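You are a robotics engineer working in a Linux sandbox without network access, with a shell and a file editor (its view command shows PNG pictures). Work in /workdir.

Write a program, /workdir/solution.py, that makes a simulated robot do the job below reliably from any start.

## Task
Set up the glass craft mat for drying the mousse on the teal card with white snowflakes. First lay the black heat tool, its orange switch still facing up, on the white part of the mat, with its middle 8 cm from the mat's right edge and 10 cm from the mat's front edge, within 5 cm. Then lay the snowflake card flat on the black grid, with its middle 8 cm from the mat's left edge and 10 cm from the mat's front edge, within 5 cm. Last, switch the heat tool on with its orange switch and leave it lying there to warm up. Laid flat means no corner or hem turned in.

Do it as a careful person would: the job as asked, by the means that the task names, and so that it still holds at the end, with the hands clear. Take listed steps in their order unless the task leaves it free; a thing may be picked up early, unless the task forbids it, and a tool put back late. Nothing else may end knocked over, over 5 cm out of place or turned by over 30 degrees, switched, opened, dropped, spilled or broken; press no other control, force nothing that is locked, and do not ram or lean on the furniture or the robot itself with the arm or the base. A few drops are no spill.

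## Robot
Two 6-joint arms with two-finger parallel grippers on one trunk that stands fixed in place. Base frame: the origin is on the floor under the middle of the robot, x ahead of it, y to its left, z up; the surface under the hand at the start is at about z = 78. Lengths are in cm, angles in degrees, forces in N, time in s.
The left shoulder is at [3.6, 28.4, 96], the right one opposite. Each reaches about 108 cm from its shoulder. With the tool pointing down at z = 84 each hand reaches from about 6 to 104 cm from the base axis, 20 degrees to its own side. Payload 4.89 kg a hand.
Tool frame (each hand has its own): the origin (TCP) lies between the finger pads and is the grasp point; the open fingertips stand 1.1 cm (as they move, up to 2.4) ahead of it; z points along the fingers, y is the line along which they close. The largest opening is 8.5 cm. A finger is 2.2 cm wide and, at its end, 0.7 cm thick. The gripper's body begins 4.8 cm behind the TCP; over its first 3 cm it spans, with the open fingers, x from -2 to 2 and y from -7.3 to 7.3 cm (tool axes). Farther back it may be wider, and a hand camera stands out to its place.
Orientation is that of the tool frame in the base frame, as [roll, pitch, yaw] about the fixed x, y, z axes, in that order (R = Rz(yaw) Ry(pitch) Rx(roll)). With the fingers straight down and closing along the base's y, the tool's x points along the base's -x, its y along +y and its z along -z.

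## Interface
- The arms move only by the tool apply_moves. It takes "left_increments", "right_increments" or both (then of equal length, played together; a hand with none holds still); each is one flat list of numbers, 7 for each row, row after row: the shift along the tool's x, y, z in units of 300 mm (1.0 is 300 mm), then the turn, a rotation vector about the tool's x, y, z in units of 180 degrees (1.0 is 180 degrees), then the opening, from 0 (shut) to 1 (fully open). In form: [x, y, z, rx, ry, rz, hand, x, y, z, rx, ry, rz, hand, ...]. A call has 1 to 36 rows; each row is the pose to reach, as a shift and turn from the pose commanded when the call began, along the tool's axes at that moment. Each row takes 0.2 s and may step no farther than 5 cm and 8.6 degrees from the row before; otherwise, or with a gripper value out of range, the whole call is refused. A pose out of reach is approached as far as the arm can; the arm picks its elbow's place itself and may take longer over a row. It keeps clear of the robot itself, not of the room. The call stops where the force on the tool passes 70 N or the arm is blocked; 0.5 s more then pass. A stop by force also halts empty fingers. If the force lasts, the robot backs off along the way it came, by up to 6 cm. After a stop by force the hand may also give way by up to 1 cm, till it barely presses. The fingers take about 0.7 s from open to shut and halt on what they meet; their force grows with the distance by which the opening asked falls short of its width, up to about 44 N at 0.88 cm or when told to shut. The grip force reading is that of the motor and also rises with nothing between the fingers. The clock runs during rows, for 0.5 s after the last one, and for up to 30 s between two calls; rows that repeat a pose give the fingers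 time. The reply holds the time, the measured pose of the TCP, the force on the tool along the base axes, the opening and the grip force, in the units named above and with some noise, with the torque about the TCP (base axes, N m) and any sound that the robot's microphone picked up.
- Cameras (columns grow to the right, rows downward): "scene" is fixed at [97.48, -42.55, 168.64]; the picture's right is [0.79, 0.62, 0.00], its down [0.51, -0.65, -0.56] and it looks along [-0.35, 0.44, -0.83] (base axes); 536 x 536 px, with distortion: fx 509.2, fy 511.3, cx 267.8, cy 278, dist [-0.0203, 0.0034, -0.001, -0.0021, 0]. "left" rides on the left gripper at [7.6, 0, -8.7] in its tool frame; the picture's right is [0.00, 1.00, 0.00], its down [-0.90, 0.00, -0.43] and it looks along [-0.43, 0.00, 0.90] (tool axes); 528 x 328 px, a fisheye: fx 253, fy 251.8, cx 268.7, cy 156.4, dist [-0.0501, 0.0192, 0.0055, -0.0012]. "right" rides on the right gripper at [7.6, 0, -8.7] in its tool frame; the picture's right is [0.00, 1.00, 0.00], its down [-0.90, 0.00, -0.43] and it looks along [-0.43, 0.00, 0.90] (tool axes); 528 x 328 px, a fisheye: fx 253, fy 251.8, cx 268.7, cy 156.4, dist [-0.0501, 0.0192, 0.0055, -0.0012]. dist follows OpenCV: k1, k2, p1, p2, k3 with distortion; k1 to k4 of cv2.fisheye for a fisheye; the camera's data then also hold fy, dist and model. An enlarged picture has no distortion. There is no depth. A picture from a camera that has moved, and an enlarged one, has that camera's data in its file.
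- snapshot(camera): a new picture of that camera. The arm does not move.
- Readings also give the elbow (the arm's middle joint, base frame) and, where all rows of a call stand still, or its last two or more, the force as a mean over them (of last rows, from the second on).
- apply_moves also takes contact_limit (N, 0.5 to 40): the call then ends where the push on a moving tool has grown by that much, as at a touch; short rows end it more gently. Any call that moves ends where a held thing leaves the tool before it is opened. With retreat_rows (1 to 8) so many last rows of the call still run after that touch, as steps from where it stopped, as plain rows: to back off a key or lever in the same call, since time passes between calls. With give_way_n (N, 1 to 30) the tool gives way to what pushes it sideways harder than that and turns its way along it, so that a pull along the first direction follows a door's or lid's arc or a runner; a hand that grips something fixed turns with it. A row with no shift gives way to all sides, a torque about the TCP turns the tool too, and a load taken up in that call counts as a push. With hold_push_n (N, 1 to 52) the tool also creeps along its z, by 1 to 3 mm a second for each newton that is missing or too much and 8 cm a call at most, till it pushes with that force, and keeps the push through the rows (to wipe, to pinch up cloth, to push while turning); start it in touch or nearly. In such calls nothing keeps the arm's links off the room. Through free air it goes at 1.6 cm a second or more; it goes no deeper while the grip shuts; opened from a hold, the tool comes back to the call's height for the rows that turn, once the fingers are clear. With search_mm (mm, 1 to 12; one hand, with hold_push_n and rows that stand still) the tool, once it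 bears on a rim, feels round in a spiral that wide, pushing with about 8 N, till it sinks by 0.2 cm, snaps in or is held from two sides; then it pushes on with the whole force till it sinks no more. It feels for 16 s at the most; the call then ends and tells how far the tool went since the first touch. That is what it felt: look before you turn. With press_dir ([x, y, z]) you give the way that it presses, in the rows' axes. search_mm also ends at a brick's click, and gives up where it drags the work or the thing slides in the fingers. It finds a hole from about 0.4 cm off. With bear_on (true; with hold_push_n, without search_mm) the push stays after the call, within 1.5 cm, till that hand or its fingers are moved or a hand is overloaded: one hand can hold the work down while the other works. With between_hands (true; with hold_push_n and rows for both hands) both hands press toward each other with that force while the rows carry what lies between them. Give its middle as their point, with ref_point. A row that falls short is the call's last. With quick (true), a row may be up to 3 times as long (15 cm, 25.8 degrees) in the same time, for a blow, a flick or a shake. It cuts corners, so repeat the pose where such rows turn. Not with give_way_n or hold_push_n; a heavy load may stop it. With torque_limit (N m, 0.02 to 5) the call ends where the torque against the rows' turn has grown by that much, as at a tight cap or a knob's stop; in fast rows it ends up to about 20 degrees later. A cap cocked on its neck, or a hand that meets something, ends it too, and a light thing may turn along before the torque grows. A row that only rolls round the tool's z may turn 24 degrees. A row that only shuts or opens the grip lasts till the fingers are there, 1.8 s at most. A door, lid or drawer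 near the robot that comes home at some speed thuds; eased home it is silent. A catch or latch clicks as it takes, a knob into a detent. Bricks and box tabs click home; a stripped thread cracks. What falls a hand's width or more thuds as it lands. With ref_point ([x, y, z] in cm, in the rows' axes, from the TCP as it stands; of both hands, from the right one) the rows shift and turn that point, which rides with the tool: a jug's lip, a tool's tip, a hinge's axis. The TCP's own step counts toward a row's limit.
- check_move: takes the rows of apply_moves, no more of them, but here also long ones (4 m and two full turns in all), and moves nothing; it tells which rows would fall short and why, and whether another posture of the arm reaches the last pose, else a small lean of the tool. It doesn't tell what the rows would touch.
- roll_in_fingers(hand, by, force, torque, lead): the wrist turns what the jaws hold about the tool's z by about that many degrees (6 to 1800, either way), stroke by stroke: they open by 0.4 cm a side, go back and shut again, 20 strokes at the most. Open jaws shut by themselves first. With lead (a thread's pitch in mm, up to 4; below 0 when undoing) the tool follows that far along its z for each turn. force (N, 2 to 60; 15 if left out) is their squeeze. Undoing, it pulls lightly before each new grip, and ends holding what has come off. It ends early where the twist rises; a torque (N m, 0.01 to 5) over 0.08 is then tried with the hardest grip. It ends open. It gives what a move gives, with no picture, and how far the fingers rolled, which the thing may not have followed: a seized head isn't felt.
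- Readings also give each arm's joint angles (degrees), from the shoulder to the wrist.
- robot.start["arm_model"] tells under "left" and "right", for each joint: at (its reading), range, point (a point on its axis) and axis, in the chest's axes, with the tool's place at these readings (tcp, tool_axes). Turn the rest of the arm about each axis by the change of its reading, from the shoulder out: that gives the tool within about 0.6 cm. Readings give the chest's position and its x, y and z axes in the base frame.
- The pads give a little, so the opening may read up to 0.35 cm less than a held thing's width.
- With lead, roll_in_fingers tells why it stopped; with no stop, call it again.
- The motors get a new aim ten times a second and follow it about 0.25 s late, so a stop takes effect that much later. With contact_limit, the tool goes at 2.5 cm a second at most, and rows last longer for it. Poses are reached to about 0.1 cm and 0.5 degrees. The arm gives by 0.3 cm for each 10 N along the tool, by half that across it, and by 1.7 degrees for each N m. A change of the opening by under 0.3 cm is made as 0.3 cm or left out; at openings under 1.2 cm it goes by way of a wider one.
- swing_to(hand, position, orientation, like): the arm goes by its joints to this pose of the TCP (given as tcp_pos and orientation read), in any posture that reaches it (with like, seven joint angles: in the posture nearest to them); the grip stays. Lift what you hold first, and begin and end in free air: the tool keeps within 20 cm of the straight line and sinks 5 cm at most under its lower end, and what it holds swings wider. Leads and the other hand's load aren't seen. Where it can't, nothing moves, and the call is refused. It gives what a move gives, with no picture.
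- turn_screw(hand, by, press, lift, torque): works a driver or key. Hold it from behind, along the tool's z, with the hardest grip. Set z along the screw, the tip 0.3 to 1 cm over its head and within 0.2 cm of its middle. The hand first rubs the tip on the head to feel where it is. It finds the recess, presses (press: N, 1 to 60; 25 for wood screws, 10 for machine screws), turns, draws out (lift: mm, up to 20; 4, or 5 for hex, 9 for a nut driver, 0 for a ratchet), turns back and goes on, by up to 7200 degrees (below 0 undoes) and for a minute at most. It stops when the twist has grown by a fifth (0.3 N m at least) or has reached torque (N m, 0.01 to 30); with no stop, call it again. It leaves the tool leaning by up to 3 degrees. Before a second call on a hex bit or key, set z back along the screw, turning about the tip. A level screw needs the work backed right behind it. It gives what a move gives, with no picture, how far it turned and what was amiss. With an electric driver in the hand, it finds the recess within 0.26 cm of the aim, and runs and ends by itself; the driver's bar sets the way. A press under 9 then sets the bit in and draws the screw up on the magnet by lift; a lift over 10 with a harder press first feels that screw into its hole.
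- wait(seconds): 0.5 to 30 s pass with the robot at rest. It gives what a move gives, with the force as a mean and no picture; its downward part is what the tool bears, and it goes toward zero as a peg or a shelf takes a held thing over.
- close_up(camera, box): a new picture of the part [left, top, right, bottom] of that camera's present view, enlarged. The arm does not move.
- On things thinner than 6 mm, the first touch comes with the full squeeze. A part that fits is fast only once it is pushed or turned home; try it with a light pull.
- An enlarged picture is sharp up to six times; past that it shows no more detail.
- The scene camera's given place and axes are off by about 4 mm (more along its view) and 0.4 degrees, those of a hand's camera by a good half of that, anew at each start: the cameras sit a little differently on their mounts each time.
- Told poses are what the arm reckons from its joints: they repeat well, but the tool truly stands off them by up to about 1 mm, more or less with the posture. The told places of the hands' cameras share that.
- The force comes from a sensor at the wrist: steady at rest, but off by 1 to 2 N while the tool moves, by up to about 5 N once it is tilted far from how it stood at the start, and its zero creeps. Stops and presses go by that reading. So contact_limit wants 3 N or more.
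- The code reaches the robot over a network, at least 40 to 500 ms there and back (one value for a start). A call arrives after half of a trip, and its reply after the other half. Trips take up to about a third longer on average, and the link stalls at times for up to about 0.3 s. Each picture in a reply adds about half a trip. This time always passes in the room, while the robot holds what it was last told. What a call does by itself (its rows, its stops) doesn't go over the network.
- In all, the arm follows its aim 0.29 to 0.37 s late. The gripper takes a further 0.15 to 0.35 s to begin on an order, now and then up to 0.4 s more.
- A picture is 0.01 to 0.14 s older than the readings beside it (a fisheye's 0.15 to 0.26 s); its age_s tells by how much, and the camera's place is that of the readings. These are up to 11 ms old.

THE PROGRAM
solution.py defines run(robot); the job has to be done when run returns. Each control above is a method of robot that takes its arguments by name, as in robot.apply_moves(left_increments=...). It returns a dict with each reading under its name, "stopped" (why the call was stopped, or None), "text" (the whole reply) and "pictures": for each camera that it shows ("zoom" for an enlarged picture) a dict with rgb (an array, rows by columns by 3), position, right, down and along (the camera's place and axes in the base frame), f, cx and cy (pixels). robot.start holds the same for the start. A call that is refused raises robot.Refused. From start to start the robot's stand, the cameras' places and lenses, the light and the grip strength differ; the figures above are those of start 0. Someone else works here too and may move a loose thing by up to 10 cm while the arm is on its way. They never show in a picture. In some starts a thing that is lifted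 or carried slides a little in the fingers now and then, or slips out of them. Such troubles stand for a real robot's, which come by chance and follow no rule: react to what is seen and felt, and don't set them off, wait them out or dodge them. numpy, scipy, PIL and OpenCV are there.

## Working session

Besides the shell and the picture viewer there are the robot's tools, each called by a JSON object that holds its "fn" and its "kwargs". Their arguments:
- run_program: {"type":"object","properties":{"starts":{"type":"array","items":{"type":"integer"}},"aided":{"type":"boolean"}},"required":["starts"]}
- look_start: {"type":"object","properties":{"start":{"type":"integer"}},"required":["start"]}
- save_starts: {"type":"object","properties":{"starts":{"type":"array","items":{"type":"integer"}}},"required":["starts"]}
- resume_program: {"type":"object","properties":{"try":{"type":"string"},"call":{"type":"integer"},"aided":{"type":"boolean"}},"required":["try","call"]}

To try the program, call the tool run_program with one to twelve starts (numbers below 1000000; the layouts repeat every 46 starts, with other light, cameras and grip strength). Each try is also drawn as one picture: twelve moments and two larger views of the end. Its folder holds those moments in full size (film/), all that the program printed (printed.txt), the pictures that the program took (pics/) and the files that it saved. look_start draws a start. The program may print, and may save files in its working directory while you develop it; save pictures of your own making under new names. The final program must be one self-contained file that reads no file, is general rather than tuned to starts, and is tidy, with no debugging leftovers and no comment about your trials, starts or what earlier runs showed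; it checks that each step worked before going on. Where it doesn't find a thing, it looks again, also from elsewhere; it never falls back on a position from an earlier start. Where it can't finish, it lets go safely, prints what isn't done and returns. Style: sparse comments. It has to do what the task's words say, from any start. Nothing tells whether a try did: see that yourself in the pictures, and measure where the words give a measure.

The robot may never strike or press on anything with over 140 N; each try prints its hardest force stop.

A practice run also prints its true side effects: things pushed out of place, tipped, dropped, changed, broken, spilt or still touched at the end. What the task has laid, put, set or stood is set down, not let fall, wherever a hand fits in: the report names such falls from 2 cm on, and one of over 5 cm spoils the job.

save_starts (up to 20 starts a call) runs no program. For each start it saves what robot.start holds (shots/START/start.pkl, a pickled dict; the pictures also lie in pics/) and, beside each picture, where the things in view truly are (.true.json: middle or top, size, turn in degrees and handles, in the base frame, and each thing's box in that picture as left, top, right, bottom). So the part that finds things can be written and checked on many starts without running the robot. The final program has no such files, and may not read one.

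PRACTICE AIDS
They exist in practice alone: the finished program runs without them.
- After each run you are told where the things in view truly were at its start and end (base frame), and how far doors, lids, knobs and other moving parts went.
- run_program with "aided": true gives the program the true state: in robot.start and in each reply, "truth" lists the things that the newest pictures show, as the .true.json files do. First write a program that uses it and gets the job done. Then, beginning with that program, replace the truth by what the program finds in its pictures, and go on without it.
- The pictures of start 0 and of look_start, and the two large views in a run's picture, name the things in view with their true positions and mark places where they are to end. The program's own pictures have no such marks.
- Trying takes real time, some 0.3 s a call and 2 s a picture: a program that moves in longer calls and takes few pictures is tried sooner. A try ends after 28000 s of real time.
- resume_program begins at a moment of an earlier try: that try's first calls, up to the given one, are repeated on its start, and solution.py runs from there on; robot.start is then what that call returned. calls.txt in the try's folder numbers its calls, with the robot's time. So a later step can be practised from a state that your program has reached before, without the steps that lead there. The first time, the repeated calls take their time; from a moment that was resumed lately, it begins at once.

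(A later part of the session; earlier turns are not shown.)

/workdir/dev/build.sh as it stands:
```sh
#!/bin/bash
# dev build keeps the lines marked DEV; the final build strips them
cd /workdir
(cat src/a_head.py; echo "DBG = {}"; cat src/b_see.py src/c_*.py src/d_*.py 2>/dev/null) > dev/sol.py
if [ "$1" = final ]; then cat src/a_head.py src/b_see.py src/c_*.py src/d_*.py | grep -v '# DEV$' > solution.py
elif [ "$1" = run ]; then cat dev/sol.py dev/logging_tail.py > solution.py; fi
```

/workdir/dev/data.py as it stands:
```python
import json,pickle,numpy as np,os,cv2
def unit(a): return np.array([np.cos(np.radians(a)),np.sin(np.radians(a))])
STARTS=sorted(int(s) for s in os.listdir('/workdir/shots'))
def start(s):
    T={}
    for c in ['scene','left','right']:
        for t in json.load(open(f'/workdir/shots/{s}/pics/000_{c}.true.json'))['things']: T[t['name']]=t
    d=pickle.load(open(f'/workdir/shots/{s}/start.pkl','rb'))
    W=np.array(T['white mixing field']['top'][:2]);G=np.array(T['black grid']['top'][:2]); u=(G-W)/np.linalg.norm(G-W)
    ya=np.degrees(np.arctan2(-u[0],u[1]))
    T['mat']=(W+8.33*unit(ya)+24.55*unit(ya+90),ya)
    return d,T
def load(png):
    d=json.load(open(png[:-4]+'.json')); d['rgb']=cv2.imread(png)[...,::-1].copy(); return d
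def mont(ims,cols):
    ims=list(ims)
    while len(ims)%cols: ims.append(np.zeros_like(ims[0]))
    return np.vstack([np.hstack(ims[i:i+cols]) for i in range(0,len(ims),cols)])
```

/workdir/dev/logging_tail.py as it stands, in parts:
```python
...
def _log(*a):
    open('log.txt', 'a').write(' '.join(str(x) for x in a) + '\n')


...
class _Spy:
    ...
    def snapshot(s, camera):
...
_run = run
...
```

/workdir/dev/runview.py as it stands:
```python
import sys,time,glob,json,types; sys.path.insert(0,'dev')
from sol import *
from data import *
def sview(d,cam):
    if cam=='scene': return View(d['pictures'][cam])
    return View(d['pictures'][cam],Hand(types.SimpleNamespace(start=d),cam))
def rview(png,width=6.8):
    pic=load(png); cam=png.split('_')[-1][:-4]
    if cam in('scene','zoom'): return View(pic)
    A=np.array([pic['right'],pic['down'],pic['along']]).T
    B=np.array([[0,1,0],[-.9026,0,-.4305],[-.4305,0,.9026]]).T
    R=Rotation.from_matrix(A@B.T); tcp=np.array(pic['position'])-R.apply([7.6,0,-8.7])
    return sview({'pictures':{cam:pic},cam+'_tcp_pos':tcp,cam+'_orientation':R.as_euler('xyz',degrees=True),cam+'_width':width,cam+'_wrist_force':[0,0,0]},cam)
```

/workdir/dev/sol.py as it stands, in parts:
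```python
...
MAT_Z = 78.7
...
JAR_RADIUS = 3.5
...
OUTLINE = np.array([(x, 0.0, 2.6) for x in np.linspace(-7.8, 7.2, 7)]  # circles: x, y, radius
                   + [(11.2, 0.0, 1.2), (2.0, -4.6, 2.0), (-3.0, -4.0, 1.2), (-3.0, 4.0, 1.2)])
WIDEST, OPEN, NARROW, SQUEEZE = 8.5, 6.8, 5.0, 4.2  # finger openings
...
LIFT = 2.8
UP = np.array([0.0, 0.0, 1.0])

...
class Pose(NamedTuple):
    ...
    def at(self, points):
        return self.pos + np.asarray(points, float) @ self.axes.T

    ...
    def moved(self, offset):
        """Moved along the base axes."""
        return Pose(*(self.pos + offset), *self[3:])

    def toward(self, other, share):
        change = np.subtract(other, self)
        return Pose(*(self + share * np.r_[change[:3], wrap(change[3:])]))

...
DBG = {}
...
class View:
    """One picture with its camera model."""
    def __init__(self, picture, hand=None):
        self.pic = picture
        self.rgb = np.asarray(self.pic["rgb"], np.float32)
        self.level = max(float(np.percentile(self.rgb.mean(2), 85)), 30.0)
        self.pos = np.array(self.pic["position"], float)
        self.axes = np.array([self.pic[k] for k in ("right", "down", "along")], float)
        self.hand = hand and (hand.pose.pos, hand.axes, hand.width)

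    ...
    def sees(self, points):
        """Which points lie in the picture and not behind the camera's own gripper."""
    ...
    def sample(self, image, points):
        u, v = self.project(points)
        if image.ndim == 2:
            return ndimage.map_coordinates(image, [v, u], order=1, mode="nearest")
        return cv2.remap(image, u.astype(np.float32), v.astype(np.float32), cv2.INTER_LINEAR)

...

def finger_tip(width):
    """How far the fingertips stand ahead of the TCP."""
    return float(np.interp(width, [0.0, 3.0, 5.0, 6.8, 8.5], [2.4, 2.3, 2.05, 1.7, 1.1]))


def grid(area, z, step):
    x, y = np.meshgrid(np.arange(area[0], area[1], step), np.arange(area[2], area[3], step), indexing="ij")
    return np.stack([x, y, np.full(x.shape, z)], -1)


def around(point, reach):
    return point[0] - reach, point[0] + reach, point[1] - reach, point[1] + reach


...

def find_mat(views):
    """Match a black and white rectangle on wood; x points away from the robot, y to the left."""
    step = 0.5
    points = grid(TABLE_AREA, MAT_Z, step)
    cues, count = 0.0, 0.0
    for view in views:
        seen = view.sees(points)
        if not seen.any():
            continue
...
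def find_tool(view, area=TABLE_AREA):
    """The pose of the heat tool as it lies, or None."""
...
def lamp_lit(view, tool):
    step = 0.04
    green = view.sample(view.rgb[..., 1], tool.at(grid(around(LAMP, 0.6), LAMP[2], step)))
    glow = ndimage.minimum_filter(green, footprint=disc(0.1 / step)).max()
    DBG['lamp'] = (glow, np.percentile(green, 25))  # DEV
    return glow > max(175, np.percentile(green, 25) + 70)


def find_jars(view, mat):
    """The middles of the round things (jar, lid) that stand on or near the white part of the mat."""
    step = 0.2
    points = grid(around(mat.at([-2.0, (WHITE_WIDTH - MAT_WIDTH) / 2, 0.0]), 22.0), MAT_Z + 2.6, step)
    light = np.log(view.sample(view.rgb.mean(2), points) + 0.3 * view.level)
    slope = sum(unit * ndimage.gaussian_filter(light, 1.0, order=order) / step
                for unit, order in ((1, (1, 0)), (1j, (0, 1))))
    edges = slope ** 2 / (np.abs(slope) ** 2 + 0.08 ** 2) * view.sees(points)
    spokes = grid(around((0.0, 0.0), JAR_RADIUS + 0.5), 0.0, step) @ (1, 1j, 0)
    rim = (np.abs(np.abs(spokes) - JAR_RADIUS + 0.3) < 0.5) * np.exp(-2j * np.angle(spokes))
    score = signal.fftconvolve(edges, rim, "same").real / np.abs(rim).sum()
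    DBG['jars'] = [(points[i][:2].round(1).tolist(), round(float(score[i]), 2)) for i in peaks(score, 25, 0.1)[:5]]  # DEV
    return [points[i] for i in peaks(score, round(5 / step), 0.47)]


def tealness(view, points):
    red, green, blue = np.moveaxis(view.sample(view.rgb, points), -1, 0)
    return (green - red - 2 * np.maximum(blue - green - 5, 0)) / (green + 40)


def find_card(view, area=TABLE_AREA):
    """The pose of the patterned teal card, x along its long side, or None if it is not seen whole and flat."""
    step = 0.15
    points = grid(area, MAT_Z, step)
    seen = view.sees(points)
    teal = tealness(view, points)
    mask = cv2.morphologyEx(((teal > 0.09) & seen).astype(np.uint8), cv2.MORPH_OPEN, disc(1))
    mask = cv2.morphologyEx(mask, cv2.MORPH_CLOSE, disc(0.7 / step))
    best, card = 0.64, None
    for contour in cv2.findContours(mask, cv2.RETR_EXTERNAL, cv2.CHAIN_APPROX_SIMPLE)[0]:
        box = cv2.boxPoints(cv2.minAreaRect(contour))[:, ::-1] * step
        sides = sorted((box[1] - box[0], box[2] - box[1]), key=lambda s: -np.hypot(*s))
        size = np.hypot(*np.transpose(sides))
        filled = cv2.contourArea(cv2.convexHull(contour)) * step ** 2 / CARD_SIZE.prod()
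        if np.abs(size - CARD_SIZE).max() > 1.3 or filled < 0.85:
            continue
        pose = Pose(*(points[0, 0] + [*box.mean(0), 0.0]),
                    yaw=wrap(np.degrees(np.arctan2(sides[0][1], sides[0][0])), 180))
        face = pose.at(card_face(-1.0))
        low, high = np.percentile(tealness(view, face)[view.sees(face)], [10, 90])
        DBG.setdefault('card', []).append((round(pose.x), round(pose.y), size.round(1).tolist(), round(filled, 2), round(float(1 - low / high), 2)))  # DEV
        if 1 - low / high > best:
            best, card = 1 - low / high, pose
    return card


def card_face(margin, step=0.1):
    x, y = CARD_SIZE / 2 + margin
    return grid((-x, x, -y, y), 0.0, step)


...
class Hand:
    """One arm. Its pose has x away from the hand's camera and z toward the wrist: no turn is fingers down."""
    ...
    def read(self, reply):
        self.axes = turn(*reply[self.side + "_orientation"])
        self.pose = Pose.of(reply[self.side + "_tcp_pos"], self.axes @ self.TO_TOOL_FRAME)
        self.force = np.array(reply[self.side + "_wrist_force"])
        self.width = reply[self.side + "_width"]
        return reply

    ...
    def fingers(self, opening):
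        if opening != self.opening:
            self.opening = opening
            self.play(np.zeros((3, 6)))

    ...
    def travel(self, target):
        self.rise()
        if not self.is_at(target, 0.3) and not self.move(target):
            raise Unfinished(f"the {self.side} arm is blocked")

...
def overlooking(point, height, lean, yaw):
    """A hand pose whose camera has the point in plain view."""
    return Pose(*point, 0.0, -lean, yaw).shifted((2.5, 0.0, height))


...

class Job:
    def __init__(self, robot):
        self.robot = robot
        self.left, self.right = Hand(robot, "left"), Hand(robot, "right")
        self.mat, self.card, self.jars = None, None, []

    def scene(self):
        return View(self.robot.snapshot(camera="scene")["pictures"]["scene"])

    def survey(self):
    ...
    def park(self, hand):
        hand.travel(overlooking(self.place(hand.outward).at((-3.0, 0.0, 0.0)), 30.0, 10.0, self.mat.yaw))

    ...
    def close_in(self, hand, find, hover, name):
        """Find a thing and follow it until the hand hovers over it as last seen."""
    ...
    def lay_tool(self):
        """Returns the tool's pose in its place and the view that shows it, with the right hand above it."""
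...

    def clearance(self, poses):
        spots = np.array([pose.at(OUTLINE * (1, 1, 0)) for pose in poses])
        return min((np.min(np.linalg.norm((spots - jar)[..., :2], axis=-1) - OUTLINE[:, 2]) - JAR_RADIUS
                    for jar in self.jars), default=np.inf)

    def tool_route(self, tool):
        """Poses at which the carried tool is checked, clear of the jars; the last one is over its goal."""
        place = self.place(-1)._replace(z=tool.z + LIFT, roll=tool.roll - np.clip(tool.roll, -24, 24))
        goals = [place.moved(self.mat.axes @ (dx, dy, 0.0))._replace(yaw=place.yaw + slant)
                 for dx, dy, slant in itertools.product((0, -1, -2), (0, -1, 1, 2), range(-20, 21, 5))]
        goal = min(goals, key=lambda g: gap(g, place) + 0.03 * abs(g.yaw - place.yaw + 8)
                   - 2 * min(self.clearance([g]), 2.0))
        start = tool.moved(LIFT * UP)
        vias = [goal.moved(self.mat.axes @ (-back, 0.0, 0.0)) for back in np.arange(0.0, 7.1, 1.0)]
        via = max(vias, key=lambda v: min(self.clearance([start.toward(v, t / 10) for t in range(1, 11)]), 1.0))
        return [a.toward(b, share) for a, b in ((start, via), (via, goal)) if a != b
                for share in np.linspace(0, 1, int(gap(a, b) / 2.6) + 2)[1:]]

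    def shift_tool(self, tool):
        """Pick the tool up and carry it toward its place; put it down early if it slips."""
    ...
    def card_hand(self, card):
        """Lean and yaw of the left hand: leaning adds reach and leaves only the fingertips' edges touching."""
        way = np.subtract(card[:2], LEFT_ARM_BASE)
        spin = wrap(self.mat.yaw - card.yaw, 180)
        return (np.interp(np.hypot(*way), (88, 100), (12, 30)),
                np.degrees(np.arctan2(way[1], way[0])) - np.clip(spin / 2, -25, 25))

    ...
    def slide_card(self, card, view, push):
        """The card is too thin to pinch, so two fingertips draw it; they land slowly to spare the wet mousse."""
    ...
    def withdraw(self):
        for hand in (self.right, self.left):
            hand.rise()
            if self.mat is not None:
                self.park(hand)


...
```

```bash
cd /workdir && grep -n -B3 -A12 'find_card None' runs/026_start47/log.txt | cut -c1-190; tail -22 runs/026_start42/log.txt | cut -c1-190; ls runs/026_start47/pics | grep left.png
```

```text
55-38 R 7 [66.28, -24.4, 108.7] [-180.0, 10.1, -176.0] F [-0.5, 0.3, -0.5] w 6.8 0.0    t 49.5
56-39 L 3 [63.22, 19.48, 108.65] [-179.7, 10.0, -176.0] F [0.3, 0.0, 0.8] w 6.84 0.0    t 51.2
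57-40 snap left
58:   # find_card None None 
59-41 L 7 [68.72, 5.92, 100.59] [180.0, 14.8, -175.9] F [0.5, 0.0, 0.9] w 6.84 0.0    t 53.6
60-42 snap left
61-   # find_card [76.64, 3.91, 78.7, 0.0, 0.0, -45.0] [[77.0, 4.0, [14.7, 11.7], 1.12, 0.72]] 
62-43 L 10 [76.21, 4.46, 93.86] [179.6, 11.8, 127.2] F [0.0, 0.3, 0.9] w 6.84 0.0    t 56.5
63-44 snap left
64-   # find_card [76.14, 3.9, 78.7, 0.0, 0.0, -44.42] [[76.0, 4.0, [14.7, 11.2], 1.08, 0.76]] 
65-   # bare_spot [74.7, 6.29, 78.7] None 
66-45 L 3 [76.21, 4.46, 93.87] [179.6, 11.8, 127.2] F [-0.1, 0.2, 0.8] w 5.04 0.1    t 59.0
67-46 L 9 [75.1, 5.7, 81.96] [-179.9, 12.0, 127.3] F [0.0, 0.0, 0.7] w 5.04 0.1    t 61.5
68-47 snap left
69-   # card_is_at True [2118.0, 1.0, 0.02] 
70-48 L 35 [75.14, 5.81, 81.08] [-180.0, 12.0, 127.3] F [-0.2, 0.0, 1.9] w 5.04 0.0 {'contact_limit': 3.0} STOP stopped in row 23 (left hand): the force on the tool changed by as much as was
   # lamp_lit False [57.29, 31.42] 
61 snap left
   # card_is_at True [2961.0, 1.0, 0.0] 
62 R 3 [72.71, -22.15, 90.71] [180.0, 0.0, 174.0] F [0.3, 0.1, -0.4] w 0.0 25.6    t 93.4
63 R 7 [73.17, -22.17, 88.21] [178.6, -17.8, 174.3] F [-0.2, -0.5, -2.0] w 0.0 26.1    t 95.5
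64 snap right
   # ring_offset 0.04 None 
65 R 17 [73.19, -22.16, 87.07] [178.6, -17.8, 174.3] F [0.0, -0.4, -0.9] w 0.0 25.3 {'contact_limit': 3.0} STOP stopped in row 11 (right hand): the force on the tool changed by as much as wa
66 R 3 [73.19, -22.16, 87.06] [178.6, -17.8, 174.3] F [-0.3, -0.3, 1.0] w 0.0 22.3    t 100.0
67 snap right
   # lamp_lit False [28.56, 16.17] 
68 R 3 [73.24, -22.16, 86.85] [178.6, -17.7, 174.3] F [0.4, -0.6, 0.8] w 0.0 22.3   click t 101.6
69 snap right
   # lamp_lit True [246.25, 22.59] 
70 R 5 [73.14, -22.18, 88.97] [178.9, -18.4, 174.2] F [0.4, -0.3, -2.4] w 0.0 26.4    t 103.6
71 R 3 [73.11, -22.17, 90.76] [178.9, -18.4, 174.2] F [0.0, -0.1, -2.4] w 0.0 25.8    t 105.0
72 R 5 [72.68, -22.03, 90.63] [179.9, 0.0, 174.0] F [-0.3, 0.3, -0.3] w 0.0 25.7    t 106.7
73 R 3 [72.68, -22.03, 90.62] [179.9, 0.0, 174.0] F [-0.2, 0.1, -0.8] w 6.88 0.1    t 108.9
74 snap right
   # find_tool [75.64, -22.67, 81.3, 0.52, 0.0, -7.81] [0.16, 0.11, [0.16, 0.06, 0.01]] 
   # lamp_lit True [253.09, 36.0] 
75 R 7 [69.93, -22.69, 108.69] [-180.0, 9.9, -176.8] F [0.1, 0.0, -0.2] w 6.88 0.1    t 111.7
000_left.png
003_left.png
047_left.png
050_left.png
052_left.png
056_left.png
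061_left.png
064_left.png
070_left.png
076_left.png
```

```bash
cd /workdir && python - <<'E'
import sys; sys.path.insert(0,'dev')
from runview import *
from PIL import Image
out=[]
for n in (47,50,52):
    v=rview(f'runs/026_start47/pics/{n:03d}_left.png')
    pts=grid(around((76,10),24),MAT_Z,0.15)
    rgb=v.sample(v.rgb,pts); t=tealness(v,pts)
    m=((t>0.09)&v.sees(pts))
    out.append(np.hstack([rgb,np.dstack([np.clip(t*600+60,0,255)]*3),np.dstack([m*255]*3)])[::-1])
    card=Pose(76.3,4.3,78.7,0,0,-45); f=card.at(card_face(-1.0))
    c=v.sample(v.rgb,f).reshape(-1,3); tt=tealness(v,f).ravel()
    print(np.percentile(tt,[5,10,25,50,75,90]).round(2), c[tt>np.percentile(tt,75)].mean(0), c[tt<np.percentile(tt,15)].mean(0), v.level)
Image.fromarray(np.vstack(out).astype(np.uint8)).save('/tmp/a.png')
E
```

```text
[0.12 0.13 0.18 0.26 0.32 0.4 ] [ 81.19026 159.00574 159.89732] [150.2151  176.94664 177.48592] 148.3333282470703
[0.1  0.12 0.17 0.26 0.34 0.42] [ 82.69216 168.01901 168.83377] [162.54927 186.14415 186.72615] 165.3333282470703
[0.07 0.1  0.17 0.27 0.34 0.43] [ 84.7564  174.94247 175.87828] [172.51764 192.76973 193.48492] 174.3333282470703
```

View /tmp/a.png

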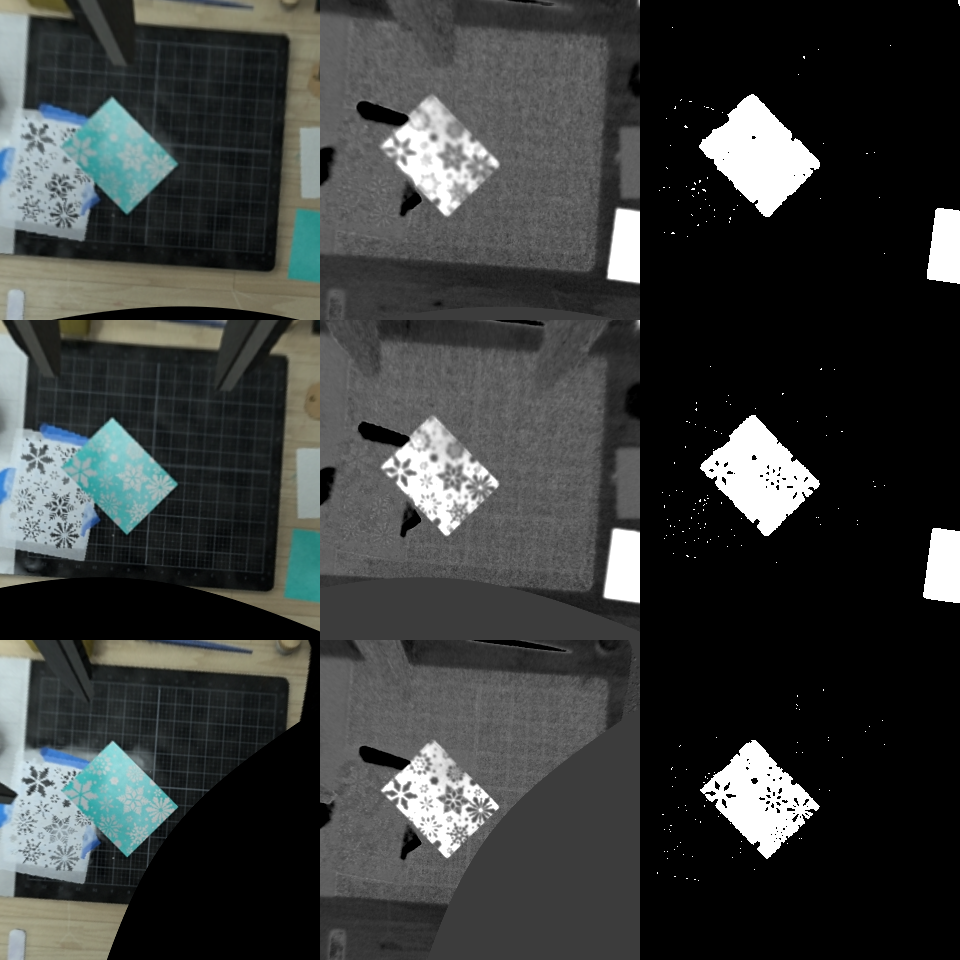

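{"fn": "save_starts", "kwargs": {"starts": [130,131,132,133,134,135,136,137,138,139,140,141,142,143,144,145,146,147,148,149]}}

```text
shots/130: start.pkl, pics/000_scene.true.json, pics/000_right.true.json, pics/000_left.true.json
shots/131: start.pkl, pics/000_scene.true.json, pics/000_right.true.json, pics/000_left.true.json
shots/132: start.pkl, pics/000_scene.true.json, pics/000_right.true.json, pics/000_left.true.json
shots/133: start.pkl, pics/000_scene.true.json, pics/000_right.true.json, pics/000_left.true.json
shots/134: start.pkl, pics/000_scene.true.json, pics/000_right.true.json, pics/000_left.true.json
shots/135: start.pkl, pics/000_scene.true.json, pics/000_right.true.json, pics/000_left.true.json
shots/136: start.pkl, pics/000_scene.true.json, pics/000_right.true.json, pics/000_left.true.json
shots/137: start.pkl, pics/000_scene.true.json, pics/000_right.true.json, pics/000_left.true.json
shots/138: start.pkl, pics/000_scene.true.json, pics/000_right.true.json, pics/000_left.true.json
shots/139: start.pkl, pics/000_scene.true.json, pics/000_right.true.json, pics/000_left.true.json
shots/140: start.pkl, pics/000_scene.true.json, pics/000_right.true.json, pics/000_left.true.json
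shots/141: start.pkl, pics/000_scene.true.json, pics/000_right.true.json, pics/000_left.true.json
shots/142: start.pkl, pics/000_scene.true.json, pics/000_right.true.json, pics/000_left.true.json
shots/143: start.pkl, pics/000_scene.true.json, pics/000_right.true.json, pics/000_left.true.json
shots/144: start.pkl, pics/000_scene.true.json, pics/000_right.true.json, pics/000_left.true.json
shots/145: start.pkl, pics/000_scene.true.json, pics/000_right.true.json, pics/000_left.true.json
shots/146: start.pkl, pics/000_scene.true.json, pics/000_right.true.json, pics/000_left.true.json
shots/147: start.pkl, pics/000_scene.true.json, pics/000_right.true.json, pics/000_left.true.json
shots/148: start.pkl, pics/000_scene.true.json, pics/000_right.true.json, pics/000_left.true.json
shots/149: start.pkl, pics/000_scene.true.json, pics/000_right.true.json, pics/000_left.true.json
```

```bash
cd /workdir && cat dev/data.py; ls shots | wc -l; sed -n '/^def tealness/,$p' src/b_see.py | grep -n DEV
```

```text
import json,pickle,numpy as np,os,cv2
def unit(a): return np.array([np.cos(np.radians(a)),np.sin(np.radians(a))])
STARTS=sorted(int(s) for s in os.listdir('/workdir/shots'))
def start(s):
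    T={}
    for c in ['scene','left','right']:
        for t in json.load(open(f'/workdir/shots/{s}/pics/000_{c}.true.json'))['things']: T[t['name']]=t
    d=pickle.load(open(f'/workdir/shots/{s}/start.pkl','rb'))
    W=np.array(T['white mixing field']['top'][:2]);G=np.array(T['black grid']['top'][:2]); u=(G-W)/np.linalg.norm(G-W)
    ya=np.degrees(np.arctan2(-u[0],u[1]))
    T['mat']=(W+8.33*unit(ya)+24.55*unit(ya+90),ya)
    return d,T
def load(png):
    d=json.load(open(png[:-4]+'.json')); d['rgb']=cv2.imread(png)[...,::-1].copy(); return d
def mont(ims,cols):
    ims=list(ims)
    while len(ims)%cols: ims.append(np.zeros_like(ims[0]))
    return np.vstack([np.hstack(ims[i:i+cols]) for i in range(0,len(ims),cols)])
96
26:        DBG.setdefault('card', []).append((round(pose.x), round(pose.y), size.round(1).tolist(), round(filled, 2), round(float(1 - low / high), 2)))  # DEV
57:    DBG['card_at'] = (on.size, on.mean() if on.size else 0, off.mean() if off.size else 0)  # DEV
```

```bash
cd /workdir && cat > /tmp/cast.py <<'E'
import sys; sys.path.insert(0,'dev')
from runview import *
res={c:[] for c in('left','right','scene')}
for s in STARTS:
    d,T=start(s); (mx,my),ya=T['mat']; mat=Pose(mx,my,78.7,0,0,ya)
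    for c in res:
        v=sview(d,c)
        w=mat.at(grid((-16,-4,-28,-16),0,0.5)); b=mat.at(grid((-16,0,16,28),0,0.5)); st=mat.at(grid((-12,-3,-8,0),0,0.25))
        def med(p,hi=False):
            m=v.sees(p)
            if m.sum()<30: return np.full(3,np.nan)
            x=v.sample(v.rgb,p)[m]
            if hi: x=x[x.mean(1)>np.percentile(x.mean(1),80)]
            return np.median(x,0)
        res[c].append(np.r_[s,med(w),med(b),med(st,True)])
for c in res:
    a=np.array(res[c])
    for k,n in ((1,'white'),(4,'black'),(7,'stencil')):
        r,g,b=a[:,k:k+3].T; t=(g-r)/(g+40); u=(b-g)/(g+40)
        if np.isfinite(t).any(): print(c,n,np.isfinite(t).sum(),'g-r',np.nanpercentile(t,[0,5,50,95,100]).round(3),'b-g',np.nanpercentile(u,[0,5,50,95,100]).round(3),'g',np.nanpercentile(g,[0,50,100]),a[np.argsort(-np.nan_to_num(t,nan=-1))[:4],0],a[np.argsort(np.nan_to_num(t,nan=1))[:3],0],a[np.argsort(-np.nan_to_num(u,nan=-1))[:3],0])
E
python /tmp/cast.py
```

```text
left white 96 g-r [-0.119 -0.05  -0.014  0.026  0.048] b-g [-0.058 -0.035  0.     0.031  0.074] g [134.77734375 174.03662109 227.99707031] [125. 129.  40. 102.] [109.  23.   6.] [ 33. 125.   8.]
left black 96 g-r [-0.069 -0.021  0.004  0.031  0.049] b-g [-0.039 -0.023  0.004  0.027  0.055] g [19.15429688 27.36352539 39.40039062] [129. 102. 125.  40.] [109.  23.   6.] [ 33. 125.   8.]
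left stencil 83 g-r [-0.085 -0.037  0.002  0.041  0.054] b-g [-0.035 -0.02   0.023  0.052  0.099] g [ 48.64257812  94.53125    146.984375  ] [129.  40. 102. 125.] [109.  23.   6.] [ 33. 125.  40.]
right white 96 g-r [-0.077 -0.055 -0.015  0.025  0.066] b-g [-0.076 -0.041 -0.003  0.031  0.054] g [135.90771484 175.16748047 230.796875  ] [110. 120.  45. 123.] [122. 119. 142.] [ 8. 28. 45.]
right black 96 g-r [-0.036 -0.027  0.002  0.028  0.054] b-g [-0.051 -0.024  0.001  0.025  0.038] g [18.54345703 25.62426758 37.81835938] [110. 120.  45. 123.] [122. 119. 142.] [ 8. 28. 45.]
right stencil 96 g-r [-0.166 -0.117 -0.047  0.006  0.062] b-g [-0.146 -0.069 -0.01   0.029  0.043] g [ 65.88964844 104.83789062 147.296875  ] [110.  37.  45. 115.] [ 11.  24. 133.] [ 45. 110. 112.]
scene white 96 g-r [-0.123 -0.072 -0.018  0.021  0.041] b-g [-0.077 -0.037 -0.007  0.028  0.062] g [109.5625     168.55175781 217.7421875 ] [148.  37.  10.   1.] [  6.  32. 101.] [ 43.  22. 148.]
scene black 96 g-r [-0.094 -0.036  0.001  0.028  0.053] b-g [-0.052 -0.022  0.001  0.037  0.058] g [ 15.84375     25.52514648 106.25683594] [148.  37.   1.  43.] [ 32.   6. 109.] [148.  43.  22.]
scene stencil 96 g-r [-0.105 -0.065 -0.001  0.034  0.061] b-g [-0.059 -0.019  0.019  0.075  0.108] g [ 52.234375   105.14257812 152.84082031] [148.  37.  10. 100.] [  6. 115.  32.] [110. 118.  43.]
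```

```bash
cd /workdir && cp -r src src_v1 && cp dev/sol.py dev/sol_v1.py && python - <<'E'
p='src/b_see.py'; s=open(p).read()
s=s.replace('''        self.rgb = np.asarray(self.pic["rgb"], np.float32)
''','''        self.rgb = without_cast(np.asarray(self.pic["rgb"], np.float32))
''')
s=s.replace('''def finger_tip(width):''','''def without_cast(rgb):
    """Balance the colours so that the dark things (mat, tool, gripper) come out grey."""
    soft = cv2.blur(rgb, (7, 7))
    light = soft.mean(2)
    dark = soft[(light > 10) & (light < 0.3 * np.percentile(light, 85))] + SRGB_OFFSET
    cast = np.median(dark / dark.mean(1, keepdims=True), axis=0) if len(dark) else 1.0
    return (rgb + SRGB_OFFSET) / cast - SRGB_OFFSET


def finger_tip(width):''')
open(p,'w').write(s)
p='src/a_head.py'; s=open(p).read()
s=s.replace('''UP = np.array''','''SRGB_OFFSET = 14.0
UP = np.array''')
open(p,'w').write(s)
E
dev/build.sh; python /tmp/cast.py
```

```text
left white 96 g-r [-0.001  0.003  0.006  0.011  0.013] b-g [0.008 0.013 0.019 0.024 0.026] g [134.61653137 174.12171936 226.33259583] [116.  39.  40.  23.] [38.  8. 28.] [ 11.  35. 116.]
left black 96 g-r [0.01  0.014 0.017 0.021 0.023] b-g [0.009 0.012 0.018 0.022 0.024] g [19.7246933  27.33475304 39.03310013] [ 11.  23. 116. 129.] [143. 125. 123.] [  9. 149.  23.]
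left stencil 83 g-r [0.002 0.007 0.017 0.026 0.033] b-g [0.023 0.029 0.04  0.048 0.061] g [ 48.66882324  94.0454483  146.89614868] [103. 127.   6. 105.] [140. 143. 138.] [107. 112.  40.]
right white 96 g-r [0.005 0.008 0.012 0.018 0.02 ] b-g [0.014 0.018 0.027 0.035 0.04 ] g [133.81246948 176.5298233  231.85986328] [125. 134.   2. 107.] [ 0. 28. 13.] [125. 134. 101.]
right black 96 g-r [0.012 0.016 0.02  0.024 0.027] b-g [0.016 0.018 0.023 0.027 0.029] g [18.24507523 25.66441345 37.38613129] [148. 111. 135.  15.] [38.  6. 13.] [125. 134. 127.]
right stencil 96 g-r [-0.127 -0.098 -0.016  0.016  0.026] b-g [-0.107 -0.032  0.02   0.041  0.051] g [ 65.49031067 105.19045639 145.64546204] [116.  26.  37. 102.] [123.  11. 140.] [112. 116.  26.]
scene white 96 g-r [-0.014 -0.012 -0.006  0.004  0.008] b-g [-0.008 -0.003  0.003  0.017  0.021] g [111.45310974 169.30911255 221.26101685] [ 37. 148. 128. 101.] [136. 123.  45.] [ 37. 128.  29.]
scene black 96 g-r [-0.001  0.002  0.008  0.017  0.028] b-g [-0.001  0.002  0.008  0.025  0.038] g [ 15.8242445   25.52334881 107.39840698] [101. 148.  44. 126.] [143. 114. 134.] [148. 110.  44.]
scene stencil 96 g-r [-0.064 -0.013  0.007  0.032  0.051] b-g [-0.01   0.005  0.025  0.064  0.107] g [ 53.24781418 105.3432312  151.58927917] [118.  19.  15. 110.] [115. 140. 102.] [118. 110.  20.]
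```

```bash
cd /workdir && cat > dev/regress.py <<'E'
"""Replays the vision calls of dev runs on their saved pictures, with the old and the new code, with an extra cast."""
import sys,glob,re,ast; sys.path.insert(0,'dev')
import numpy as np, types, importlib
from multiprocessing import Pool
from scipy.spatial.transform import Rotation
from data import load
import cv2; cv2.setNumThreads(1)
def rview(M,png,width,gain):
    pic=load(png); cam=png.split('_')[-1][:-4]
    pic['rgb']=np.clip((pic['rgb']+14.0)*gain-14,0,255).round()*(pic['rgb'].max(2,keepdims=True)>3)
    A=np.array([pic['right'],pic['down'],pic['along']]).T
    B=np.array([[0,1,0],[-.9026,0,-.4305],[-.4305,0,.9026]]).T
    R=Rotation.from_matrix(A@B.T); tcp=np.array(pic['position'])-R.apply([7.6,0,-8.7])
    d={cam+'_tcp_pos':tcp,cam+'_orientation':R.as_euler('xyz',degrees=True),cam+'_width':width,cam+'_wrist_force':[0,0,0]}
    return M.View(pic,M.Hand(types.SimpleNamespace(start=d),cam))
def calls(d):
    pics=[p for p in sorted(glob.glob(d+'/pics/*.png')) if '/000_' not in p]
    i=-1; w={'L':8.5,'R':8.5}; out=[]
    for l in open(d+'/log.txt'):
        t=l.split()
        if t[1]=='snap': i+=1; cam=t[2]
        elif t[1] in 'LR': w[t[1]]=float(l.split(' w ')[1].split()[0])
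        elif t[0]=='#' and i>=0: out.append((t[1],pics[i],w.get(cam[0].upper()),l.strip()))
    return out
def job(a):
    mod,kind,png,w,line,gain=a
    M=importlib.import_module(mod); M.DBG.clear()
    v=rview(M,png,w,np.array(gain))
    if kind=='find_card':
        p=M.find_card(v); return png,p and tuple(p),M.DBG.get('card')
    if kind=='find_tool':
        p=M.find_tool(v); 
        lit=p and (M.lamp_lit(v,p),M.DBG['lamp'])
        return png,p and tuple(p),M.DBG.get('tool'),lit
ALL=[c for d in sorted(glob.glob('runs/02[3-9]_*')) if glob.glob(d+'/log.txt') for c in calls(d)]
if __name__=='__main__':
    kind=sys.argv[1]
    with Pool() as P:
        for gain in ((1,1,1),(0.93,1,1.05),(0.94,1.02,0.97),(1.08,1,0.94),(1.03,0.97,1.05)):
            for mod in sys.argv[2:]:
                R=P.map(job,[(mod,*c,gain) for c in ALL if c[0]==kind])
                miss=[r[0][5:].replace('/pics','') for r in R if r[1] is None]
                if kind=='find_card':
                    b=np.array([[*e[2],e[3],e[4]] for r in R if r[1] for e in [max(r[2],key=lambda e:e[4])]])
                    o=[e[4] for r in R if r[1] for e in sorted(r[2],key=lambda e:e[4])[:-1]]
                    print(gain,mod,len(R),'miss',len(miss),miss[:3],'min',b.min(0),'max',b.max(0),'others',max(o or [0]))
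                else:
                    b=np.array([r[2][:2] for r in R if r[1]]); on=[r[3][1][0] for r in R if r[1] and r[3][0]]; off=[r[3][1][0] for r in R if r[1] and not r[3][0]]
                    print(gain,mod,len(R),'miss',len(miss),miss[:3],'min',b.min(0).round(3),'lit',len(on),min(on),max(off))
E
nproc; time python dev/regress.py find_card sol_v1 sol
```

```text
2Traceback (most recent call last):
  File "/workdir/dev/regress.py", line 35, in <module>
    ALL=[c for d in sorted(glob.glob('runs/02[3-9]_*')) if glob.glob(d+'/log.txt') for c in calls(d)]
                                                                                            ~~~~~^^^
  File "/workdir/dev/regress.py", line 23, in calls
    elif t[0]=='#' and i>=0: out.append((t[1],pics[i],w.get(cam[0].upper()),l.strip()))
                                              ~~~~^^^
IndexError: list index out of range

real	0m0.305s
user	0m0.457s
sys	0m0.047s
```

```bash
cd /workdir && for d in runs/02[3-6]*; do echo -n "$(basename $d):$(grep -c ' snap ' $d/log.txt)/$(ls $d/pics/*.png 2>/dev/null| wc -l) "; done; sed -i "s|if glob.glob(d+'/log.txt') for|if glob.glob(d+'/log.txt') and len(glob.glob(d+'/pics/*.png'))==open(d+'/log.txt').read().count(' snap ')+3 for|" dev/regress.py;  time python dev/regress.py find_card sol_v1 sol
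```

```text
023_start14:27/0 023_start15:26/0 023_start16:26/0 023_start17:26/0 023_start18:26/0 023_start22:27/0 023_start32:35/0 023_start39:27/0 024_start19:28/31 024_start20:29/32 024_start21:30/33 024_start32:30/33 025_start23:32/35 025_start24:45/48 025_start25:31/34 025_start26:30/33 025_start27:29/32 025_start28:32/35 025_start29:32/35 025_start30:30/33 025_start31:32/35 025_start33:35/38 025_start34:30/33 025_start35:36/39 026_start36:30/33 026_start37:30/33 026_start38:29/32 026_start40:29/32 026_start41:32/35 026_start42:29/32 026_start43:34/37 026_start44:29/32 026_start45:30/33 026_start46:29/32 026_start47:32/35 026_start48:29/32 (1, 1, 1) sol_v1 86 miss 0 [] min [14.10000038 10.89999962  1.01        0.67      ] max [15.30000019 11.80000019  1.17        1.12      ] others 0.41
(1, 1, 1) sol 86 miss 1 ['024_start20/051_left.png'] min [14.10000038 10.89999962  1.01        0.76      ] max [15.19999981 11.69999981  1.14        0.91      ] others 0.33
(0.93, 1, 1.05) sol_v1 86 miss 20 ['024_start19/045_left.png', '024_start20/051_left.png', '025_start26/048_left.png'] min [14.10000038 11.          0.92        0.7       ] max [15.30000019 11.80000019  1.15        1.28      ] others 0.35
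(0.93, 1, 1.05) sol 86 miss 1 ['024_start20/051_left.png'] min [14.10000038 10.89999962  1.01        0.76      ] max [15.19999981 11.69999981  1.14        0.91      ] others 0.33
(0.94, 1.02, 0.97) sol_v1 86 miss 47 ['024_start19/045_left.png', '024_start19/048_left.png', '024_start20/051_left.png'] min [14.19999981 11.          1.02        0.71      ] max [15.19999981 12.10000038  1.15        0.92      ] others 0.34
(0.94, 1.02, 0.97) sol 86 miss 1 ['024_start20/051_left.png'] min [14.10000038 10.89999962  1.01        0.78      ] max [15.30000019 11.69999981  1.13        0.92      ] others 0.33
(1.08, 1, 0.94) sol_v1 86 miss 1 ['025_start23/050_left.png'] min [14.         10.89999962  0.91        0.8       ] max [15.         11.60000038  1.12        1.39      ] others 0.41
(1.08, 1, 0.94) sol 86 miss 1 ['024_start20/051_left.png'] min [14.10000038 10.89999962  1.01        0.76      ] max [15.30000019 11.69999981  1.14        0.91      ] others 0.33
(1.03, 0.97, 1.05) sol_v1 86 miss 40 ['024_start19/045_left.png', '024_start19/048_left.png', '024_start19/065_left.png'] min [13.89999962 10.80000019  0.89        0.68      ] max [15.19999981 11.5         1.1         1.51      ] others 0.42
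(1.03, 0.97, 1.05) sol 86 miss 1 ['024_start20/051_left.png'] min [14.10000038 10.89999962  1.01        0.76      ] max [15.30000019 11.69999981  1.14        0.91      ] others 0.33
real	0m48.396s
user	1m17.394s
sys	0m16.350s
```

```bash
cd /workdir && python - <<'E'
import sys; sys.path.insert(0,'dev')
from runview import *
from PIL import Image
out=[]
for f,c in (('024_start20/pics/051_left',None),('026_start47/pics/047_left',None),('025_start23/pics/050_left',None)):
    v=rview(f'runs/{f}.png')
    import sol_v1
    pts=grid(around((80,3),16),MAT_Z,0.1)
    rgb=v.sample(v.rgb,pts); t=tealness(v,pts)
    m=((t>0.09)&v.sees(pts)); m2=((t>0.13)&v.sees(pts))
    out.append(np.hstack([np.clip(rgb,0,255),np.dstack([np.clip(t*600+60,0,255)]*3),np.dstack([m*255]*3),np.dstack([m2*255]*3)])[::-1])
Image.fromarray(np.vstack(out).astype(np.uint8)).save('/tmp/a.png')
E
```

```text
(no output)
```

View /tmp/a.png

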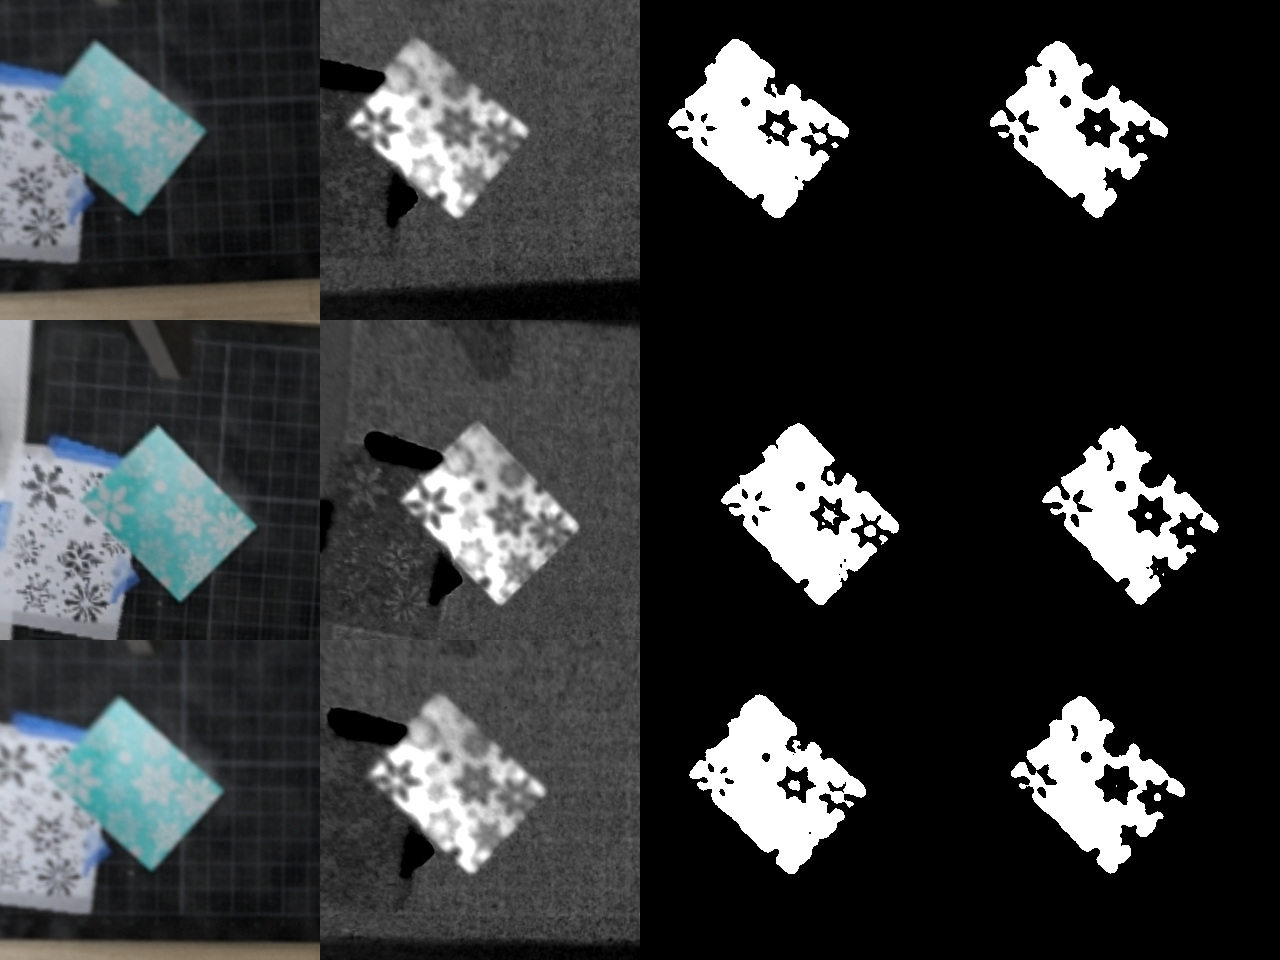

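```bash
cd /workdir && sed -i 's/if np.abs(size - CARD_SIZE).max() > 1.3 or filled < 0.85:/if np.abs(size - 1.03 * CARD_SIZE).max() > 1.6 or filled < 0.85:/' src/b_see.py && dev/build.sh && python - <<'E'
import glob,re,ast,sys
sys.path.insert(0,'dev')
from sol import *
rows=[]
for f in sorted(glob.glob('runs/02[3-6]*/log.txt')):
    L=open(f).read().splitlines()
    mat=Pose(*ast.literal_eval(re.search(r'\[.*?\]',[l for l in L if 'find_mat' in l][-1])[0]))
    tool=Pose(*ast.literal_eval(re.search(r'\[.*?\]',[l for l in L if 'find_tool' in l][1])[0]))
    l=[l for l in L if 'find_jars' in l][0]
    c=ast.literal_eval(l[l.index('[[['):].strip())
    for p,s in c:
        q=(np.r_[p,78.7]-mat.pos)@mat.axes
        cl=np.min(np.linalg.norm((tool.at(OUTLINE*(1,1,0))[:,:2]-p),axis=1)-OUTLINE[:,2])-JAR_RADIUS
        rows.append((round(q[0]/3)*3,round(q[1]/3)*3,s,cl))
import collections
D=collections.defaultdict(list)
for r in rows: D[r[:2]].append(r[2:])
for k,v in sorted(D.items()): v=np.array(v); print(k,len(v),v[:,0].min(),v[:,0].max(),'clear',v[:,1].mean().round(1))
E
python dev/regress.py find_card sol; time python dev/regress.py find_tool sol_v1 sol
```

```text
(-15, -12) 34 0.37 0.45 clear -5.4
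(-12, -12) 2 0.39 0.4 clear -5.4
(-12, -3) 21 0.33 0.39 clear -1.0
(-9, -33) 12 0.33 0.37 clear 14.3
(-9, -30) 13 0.33 0.36 clear 14.2
(-6, -12) 2 0.34 0.35 clear -2.6
(-3, -6) 1 0.35 0.35 clear -2.4
(-3, -3) 1 0.35 0.35 clear -5.9
(0, -9) 1 0.33 0.33 clear -2.8
(0, -6) 1 0.35 0.35 clear -2.4
(3, -6) 1 0.35 0.35 clear 3.7
(6, -39) 5 0.34 0.36 clear 25.5
(6, -36) 3 0.33 0.36 clear 25.2
(6, -18) 12 0.55 0.62 clear 6.9
(6, -15) 24 0.51 0.64 clear 6.9
(6, -6) 8 0.33 0.37 clear 3.8
(6, -3) 3 0.33 0.37 clear 2.4
(12, -24) 36 0.81 0.89 clear 17.4
(1, 1, 1) sol 86 miss 0 [] min [14.10000038 10.89999962  1.01        0.76      ] max [15.30000019 11.69999981  1.15        0.91      ] others 0.33
(0.93, 1, 1.05) sol 86 miss 0 [] min [14.10000038 10.89999962  1.01        0.76      ] max [15.30000019 11.69999981  1.15        0.91      ] others 0.33
(0.94, 1.02, 0.97) sol 86 miss 0 [] min [14.10000038 10.89999962  1.01        0.78      ] max [15.30000019 11.69999981  1.15        0.92      ] others 0.33
(1.08, 1, 0.94) sol 86 miss 0 [] min [14.10000038 10.89999962  1.01        0.76      ] max [15.30000019 11.69999981  1.15        0.91      ] others 0.33
(1.03, 0.97, 1.05) sol 86 miss 0 [] min [14.10000038 10.89999962  1.01        0.76      ] max [15.30000019 11.69999981  1.15        0.91      ] others 0.33
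(1, 1, 1) sol_v1 177 miss 0 [] min [0.12  0.073] lit 28 227.17134 90.276344
(1, 1, 1) sol 177 miss 0 [] min [0.116 0.071] lit 28 225.08809 89.86619
(0.93, 1, 1.05) sol_v1 177 miss 0 [] min [0.09  0.055] lit 28 226.79018 89.70715
(0.93, 1, 1.05) sol 177 miss 0 [] min [0.116 0.072] lit 28 223.06642 88.375404
(0.94, 1.02, 0.97) sol_v1 177 miss 0 [] min [0.09  0.054] lit 28 232.12146 93.189865
(0.94, 1.02, 0.97) sol 177 miss 0 [] min [0.117 0.072] lit 28 219.20511 87.27381
(1.08, 1, 0.94) sol_v1 177 miss 0 [] min [0.144 0.084] lit 28 227.7315 91.685555
(1.08, 1, 0.94) sol 177 miss 0 [] min [0.116 0.071] lit 28 227.73642 90.73332
(1.03, 0.97, 1.05) sol_v1 177 miss 0 [] min [0.133 0.079] lit 28 221.03323 88.24663
(1.03, 0.97, 1.05) sol 177 miss 0 [] min [0.116 0.071] lit 28 229.15376 90.714066
real	6m8.018s
user	11m30.439s
sys	0m17.629s
```

```bash
cd /workdir && python - <<'E'
p='src/d_job.py'; s=open(p).read()
old=s[s.index('    def clearance(self, poses):'):s.index('    def tool_route')]
s=s.replace(old,'')
s=s.replace('''class Job:
''','''def clearance(tools, jars):
    """The least room between the jars and the heat tool in any of these poses."""
    spots = np.array([tool.at(OUTLINE * (1, 1, 0)) for tool in tools])
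    return min((np.min(np.linalg.norm((spots - jar)[..., :2], axis=-1) - OUTLINE[:, 2]) - JAR_RADIUS
                for jar in jars), default=np.inf)


class Job:
''')
s=s.replace('''        place = self.place(-1)._replace(z=tool.z + LIFT''','''        jars = self.jars = [jar for jar in self.jars if clearance([tool], [jar]) > -2.0]  # not its own round end
        place = self.place(-1)._replace(z=tool.z + LIFT''')
s=s.replace('self.clearance([g])','clearance([g], jars)')
s=s.replace('self.clearance([start.toward(v, t / 10) for t in range(1, 11)])','clearance([start.toward(v, t / 10) for t in range(1, 11)], jars)')
open(p,'w').write(s)
p='src/b_see.py'; s=open(p).read()
s=s.replace('round(5 / step), 0.47)]','round(5 / step), 0.44)]')
open(p,'w').write(s)
E
dev/build.sh; grep -n 'clearance\|0\.44' dev/sol.py
cat > dev/disturb_tail.py <<'E'

# test harness: first put the things somewhere else with the robot, then run the real job from there
def run(robot):
    spy = _Spy(robot)
    k = int(round(robot.start['left_tcp_pos'][0] * 100)) % 1000
    rng = np.random.default_rng(k)
    job = Job(spy); job.survey()
    job.right.fingers(OPEN)
    tool, _ = job.close_in(job.right, find_tool, job.over_tool, 'tool')
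    job.park(job.right)
    job.left.fingers(OPEN)
    a = rng.uniform(0, 2 * np.pi)
    opts = [(-8, 0, 0), (-6, -7, -20), (-5, 7, 25), (-2, -7, 15), (-7, 3, -25), (-1, -5, 30)]
    dx, dy, dyaw = opts[k % 6]
    where = tool.moved(job.mat.axes @ (dx, dy, LIFT))._replace(yaw=tool.yaw + dyaw, roll=0.0)
    job.lay_tool()
    copts = [(10, 0, 25), (7, 7, -30), (-9, 3, -35), (9, -4, -10), (2, 10, 30)]
    cx, cy, cyaw = copts[k % 5]
    print('tool', dx, dy, dyaw, 'card', cx, cy, cyaw)
    hover = lambda p: overlooking(p.pos, 15.0, *job.card_hand(p))
    card, view = job.close_in(job.left, find_card, hover, 'card')
    mat = job.mat
    job.place = lambda side: card.moved(mat.axes @ (cx, cy, 0))
    job.mat = mat._replace(yaw=card.yaw + cyaw)
    job.card_hand = lambda c: (25.0, -25.0 - cyaw / 2)
    job.left.travel(hover(card))
    job.slide_card(card, view, 4.0)
    del job.place, job.card_hand; job.mat = mat
    job.park(job.left)
    tool, _ = job.close_in(job.right, find_tool, job.over_tool, 'tool')
    job.tool_route = lambda t: [t.moved(mat.axes @ (-7, 0, LIFT)), where.moved(mat.axes @ (-4, 0, 0)), where]
    job.shift_tool(tool._replace(roll=0.0))
    job.withdraw()
    _log('=========== real job')
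    r = robot.wait(seconds=0.5)
    r['pictures'] = {c: robot.snapshot(camera=c)['pictures'][c] for c in ('left', 'right')}
    spy.start = r
    _run(spy)
E
cat dev/sol.py dev/logging_tail.py dev/disturb_tail.py > solution.py
python - <<'E'
import sys; sys.path.insert(0,'/workdir/dev')
from data import *
for s in range(0,23):
    d,T=start(s); k=int(round(d['left_tcp_pos'][0]*100))%1000; print(s,k%6,k%5,T['mat'][0].round(0),end=' | ')
E
```

```text
337:    return [points[i] for i in peaks(score, round(5 / step), 0.44)]
465:def clearance(tools, jars):
548:        jars = self.jars = [jar for jar in self.jars if clearance([tool], [jar]) > -2.0]  # not its own round end
553:                   - 2 * min(clearance([g], jars), 2.0))
556:        via = max(vias, key=lambda v: min(clearance([start.toward(v, t / 10) for t in range(1, 11)], jars), 1.0))
0 5 4 [84. -2.] | 1 1 3 [79. -1.] | 2 1 0 [87. -1.] | 3 1 3 [86. -1.] | 4 1 2 [84.  3.] | 5 3 2 [ 79. -14.] | 6 2 4 [87. -2.] | 7 5 4 [86. -0.] | 8 1 0 [ 82. -11.] | 9 4 0 [80. -6.] | 10 1 0 [ 87. -11.] | 11 3 1 [ 83. -13.] | 12 3 1 [84.  4.] | 13 2 1 [79. -2.] | 14 0 2 [ 85. -15.] | 15 2 0 [83. -8.] | 16 4 3 [81.  2.] | 17 0 4 [ 79. -11.] | 18 0 2 [ 86. -16.] | 19 5 1 [82. -1.] | 20 3 4 [85. -7.] | 21 1 1 [80. -7.] | 22 3 0 [88.  2.] | 
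```

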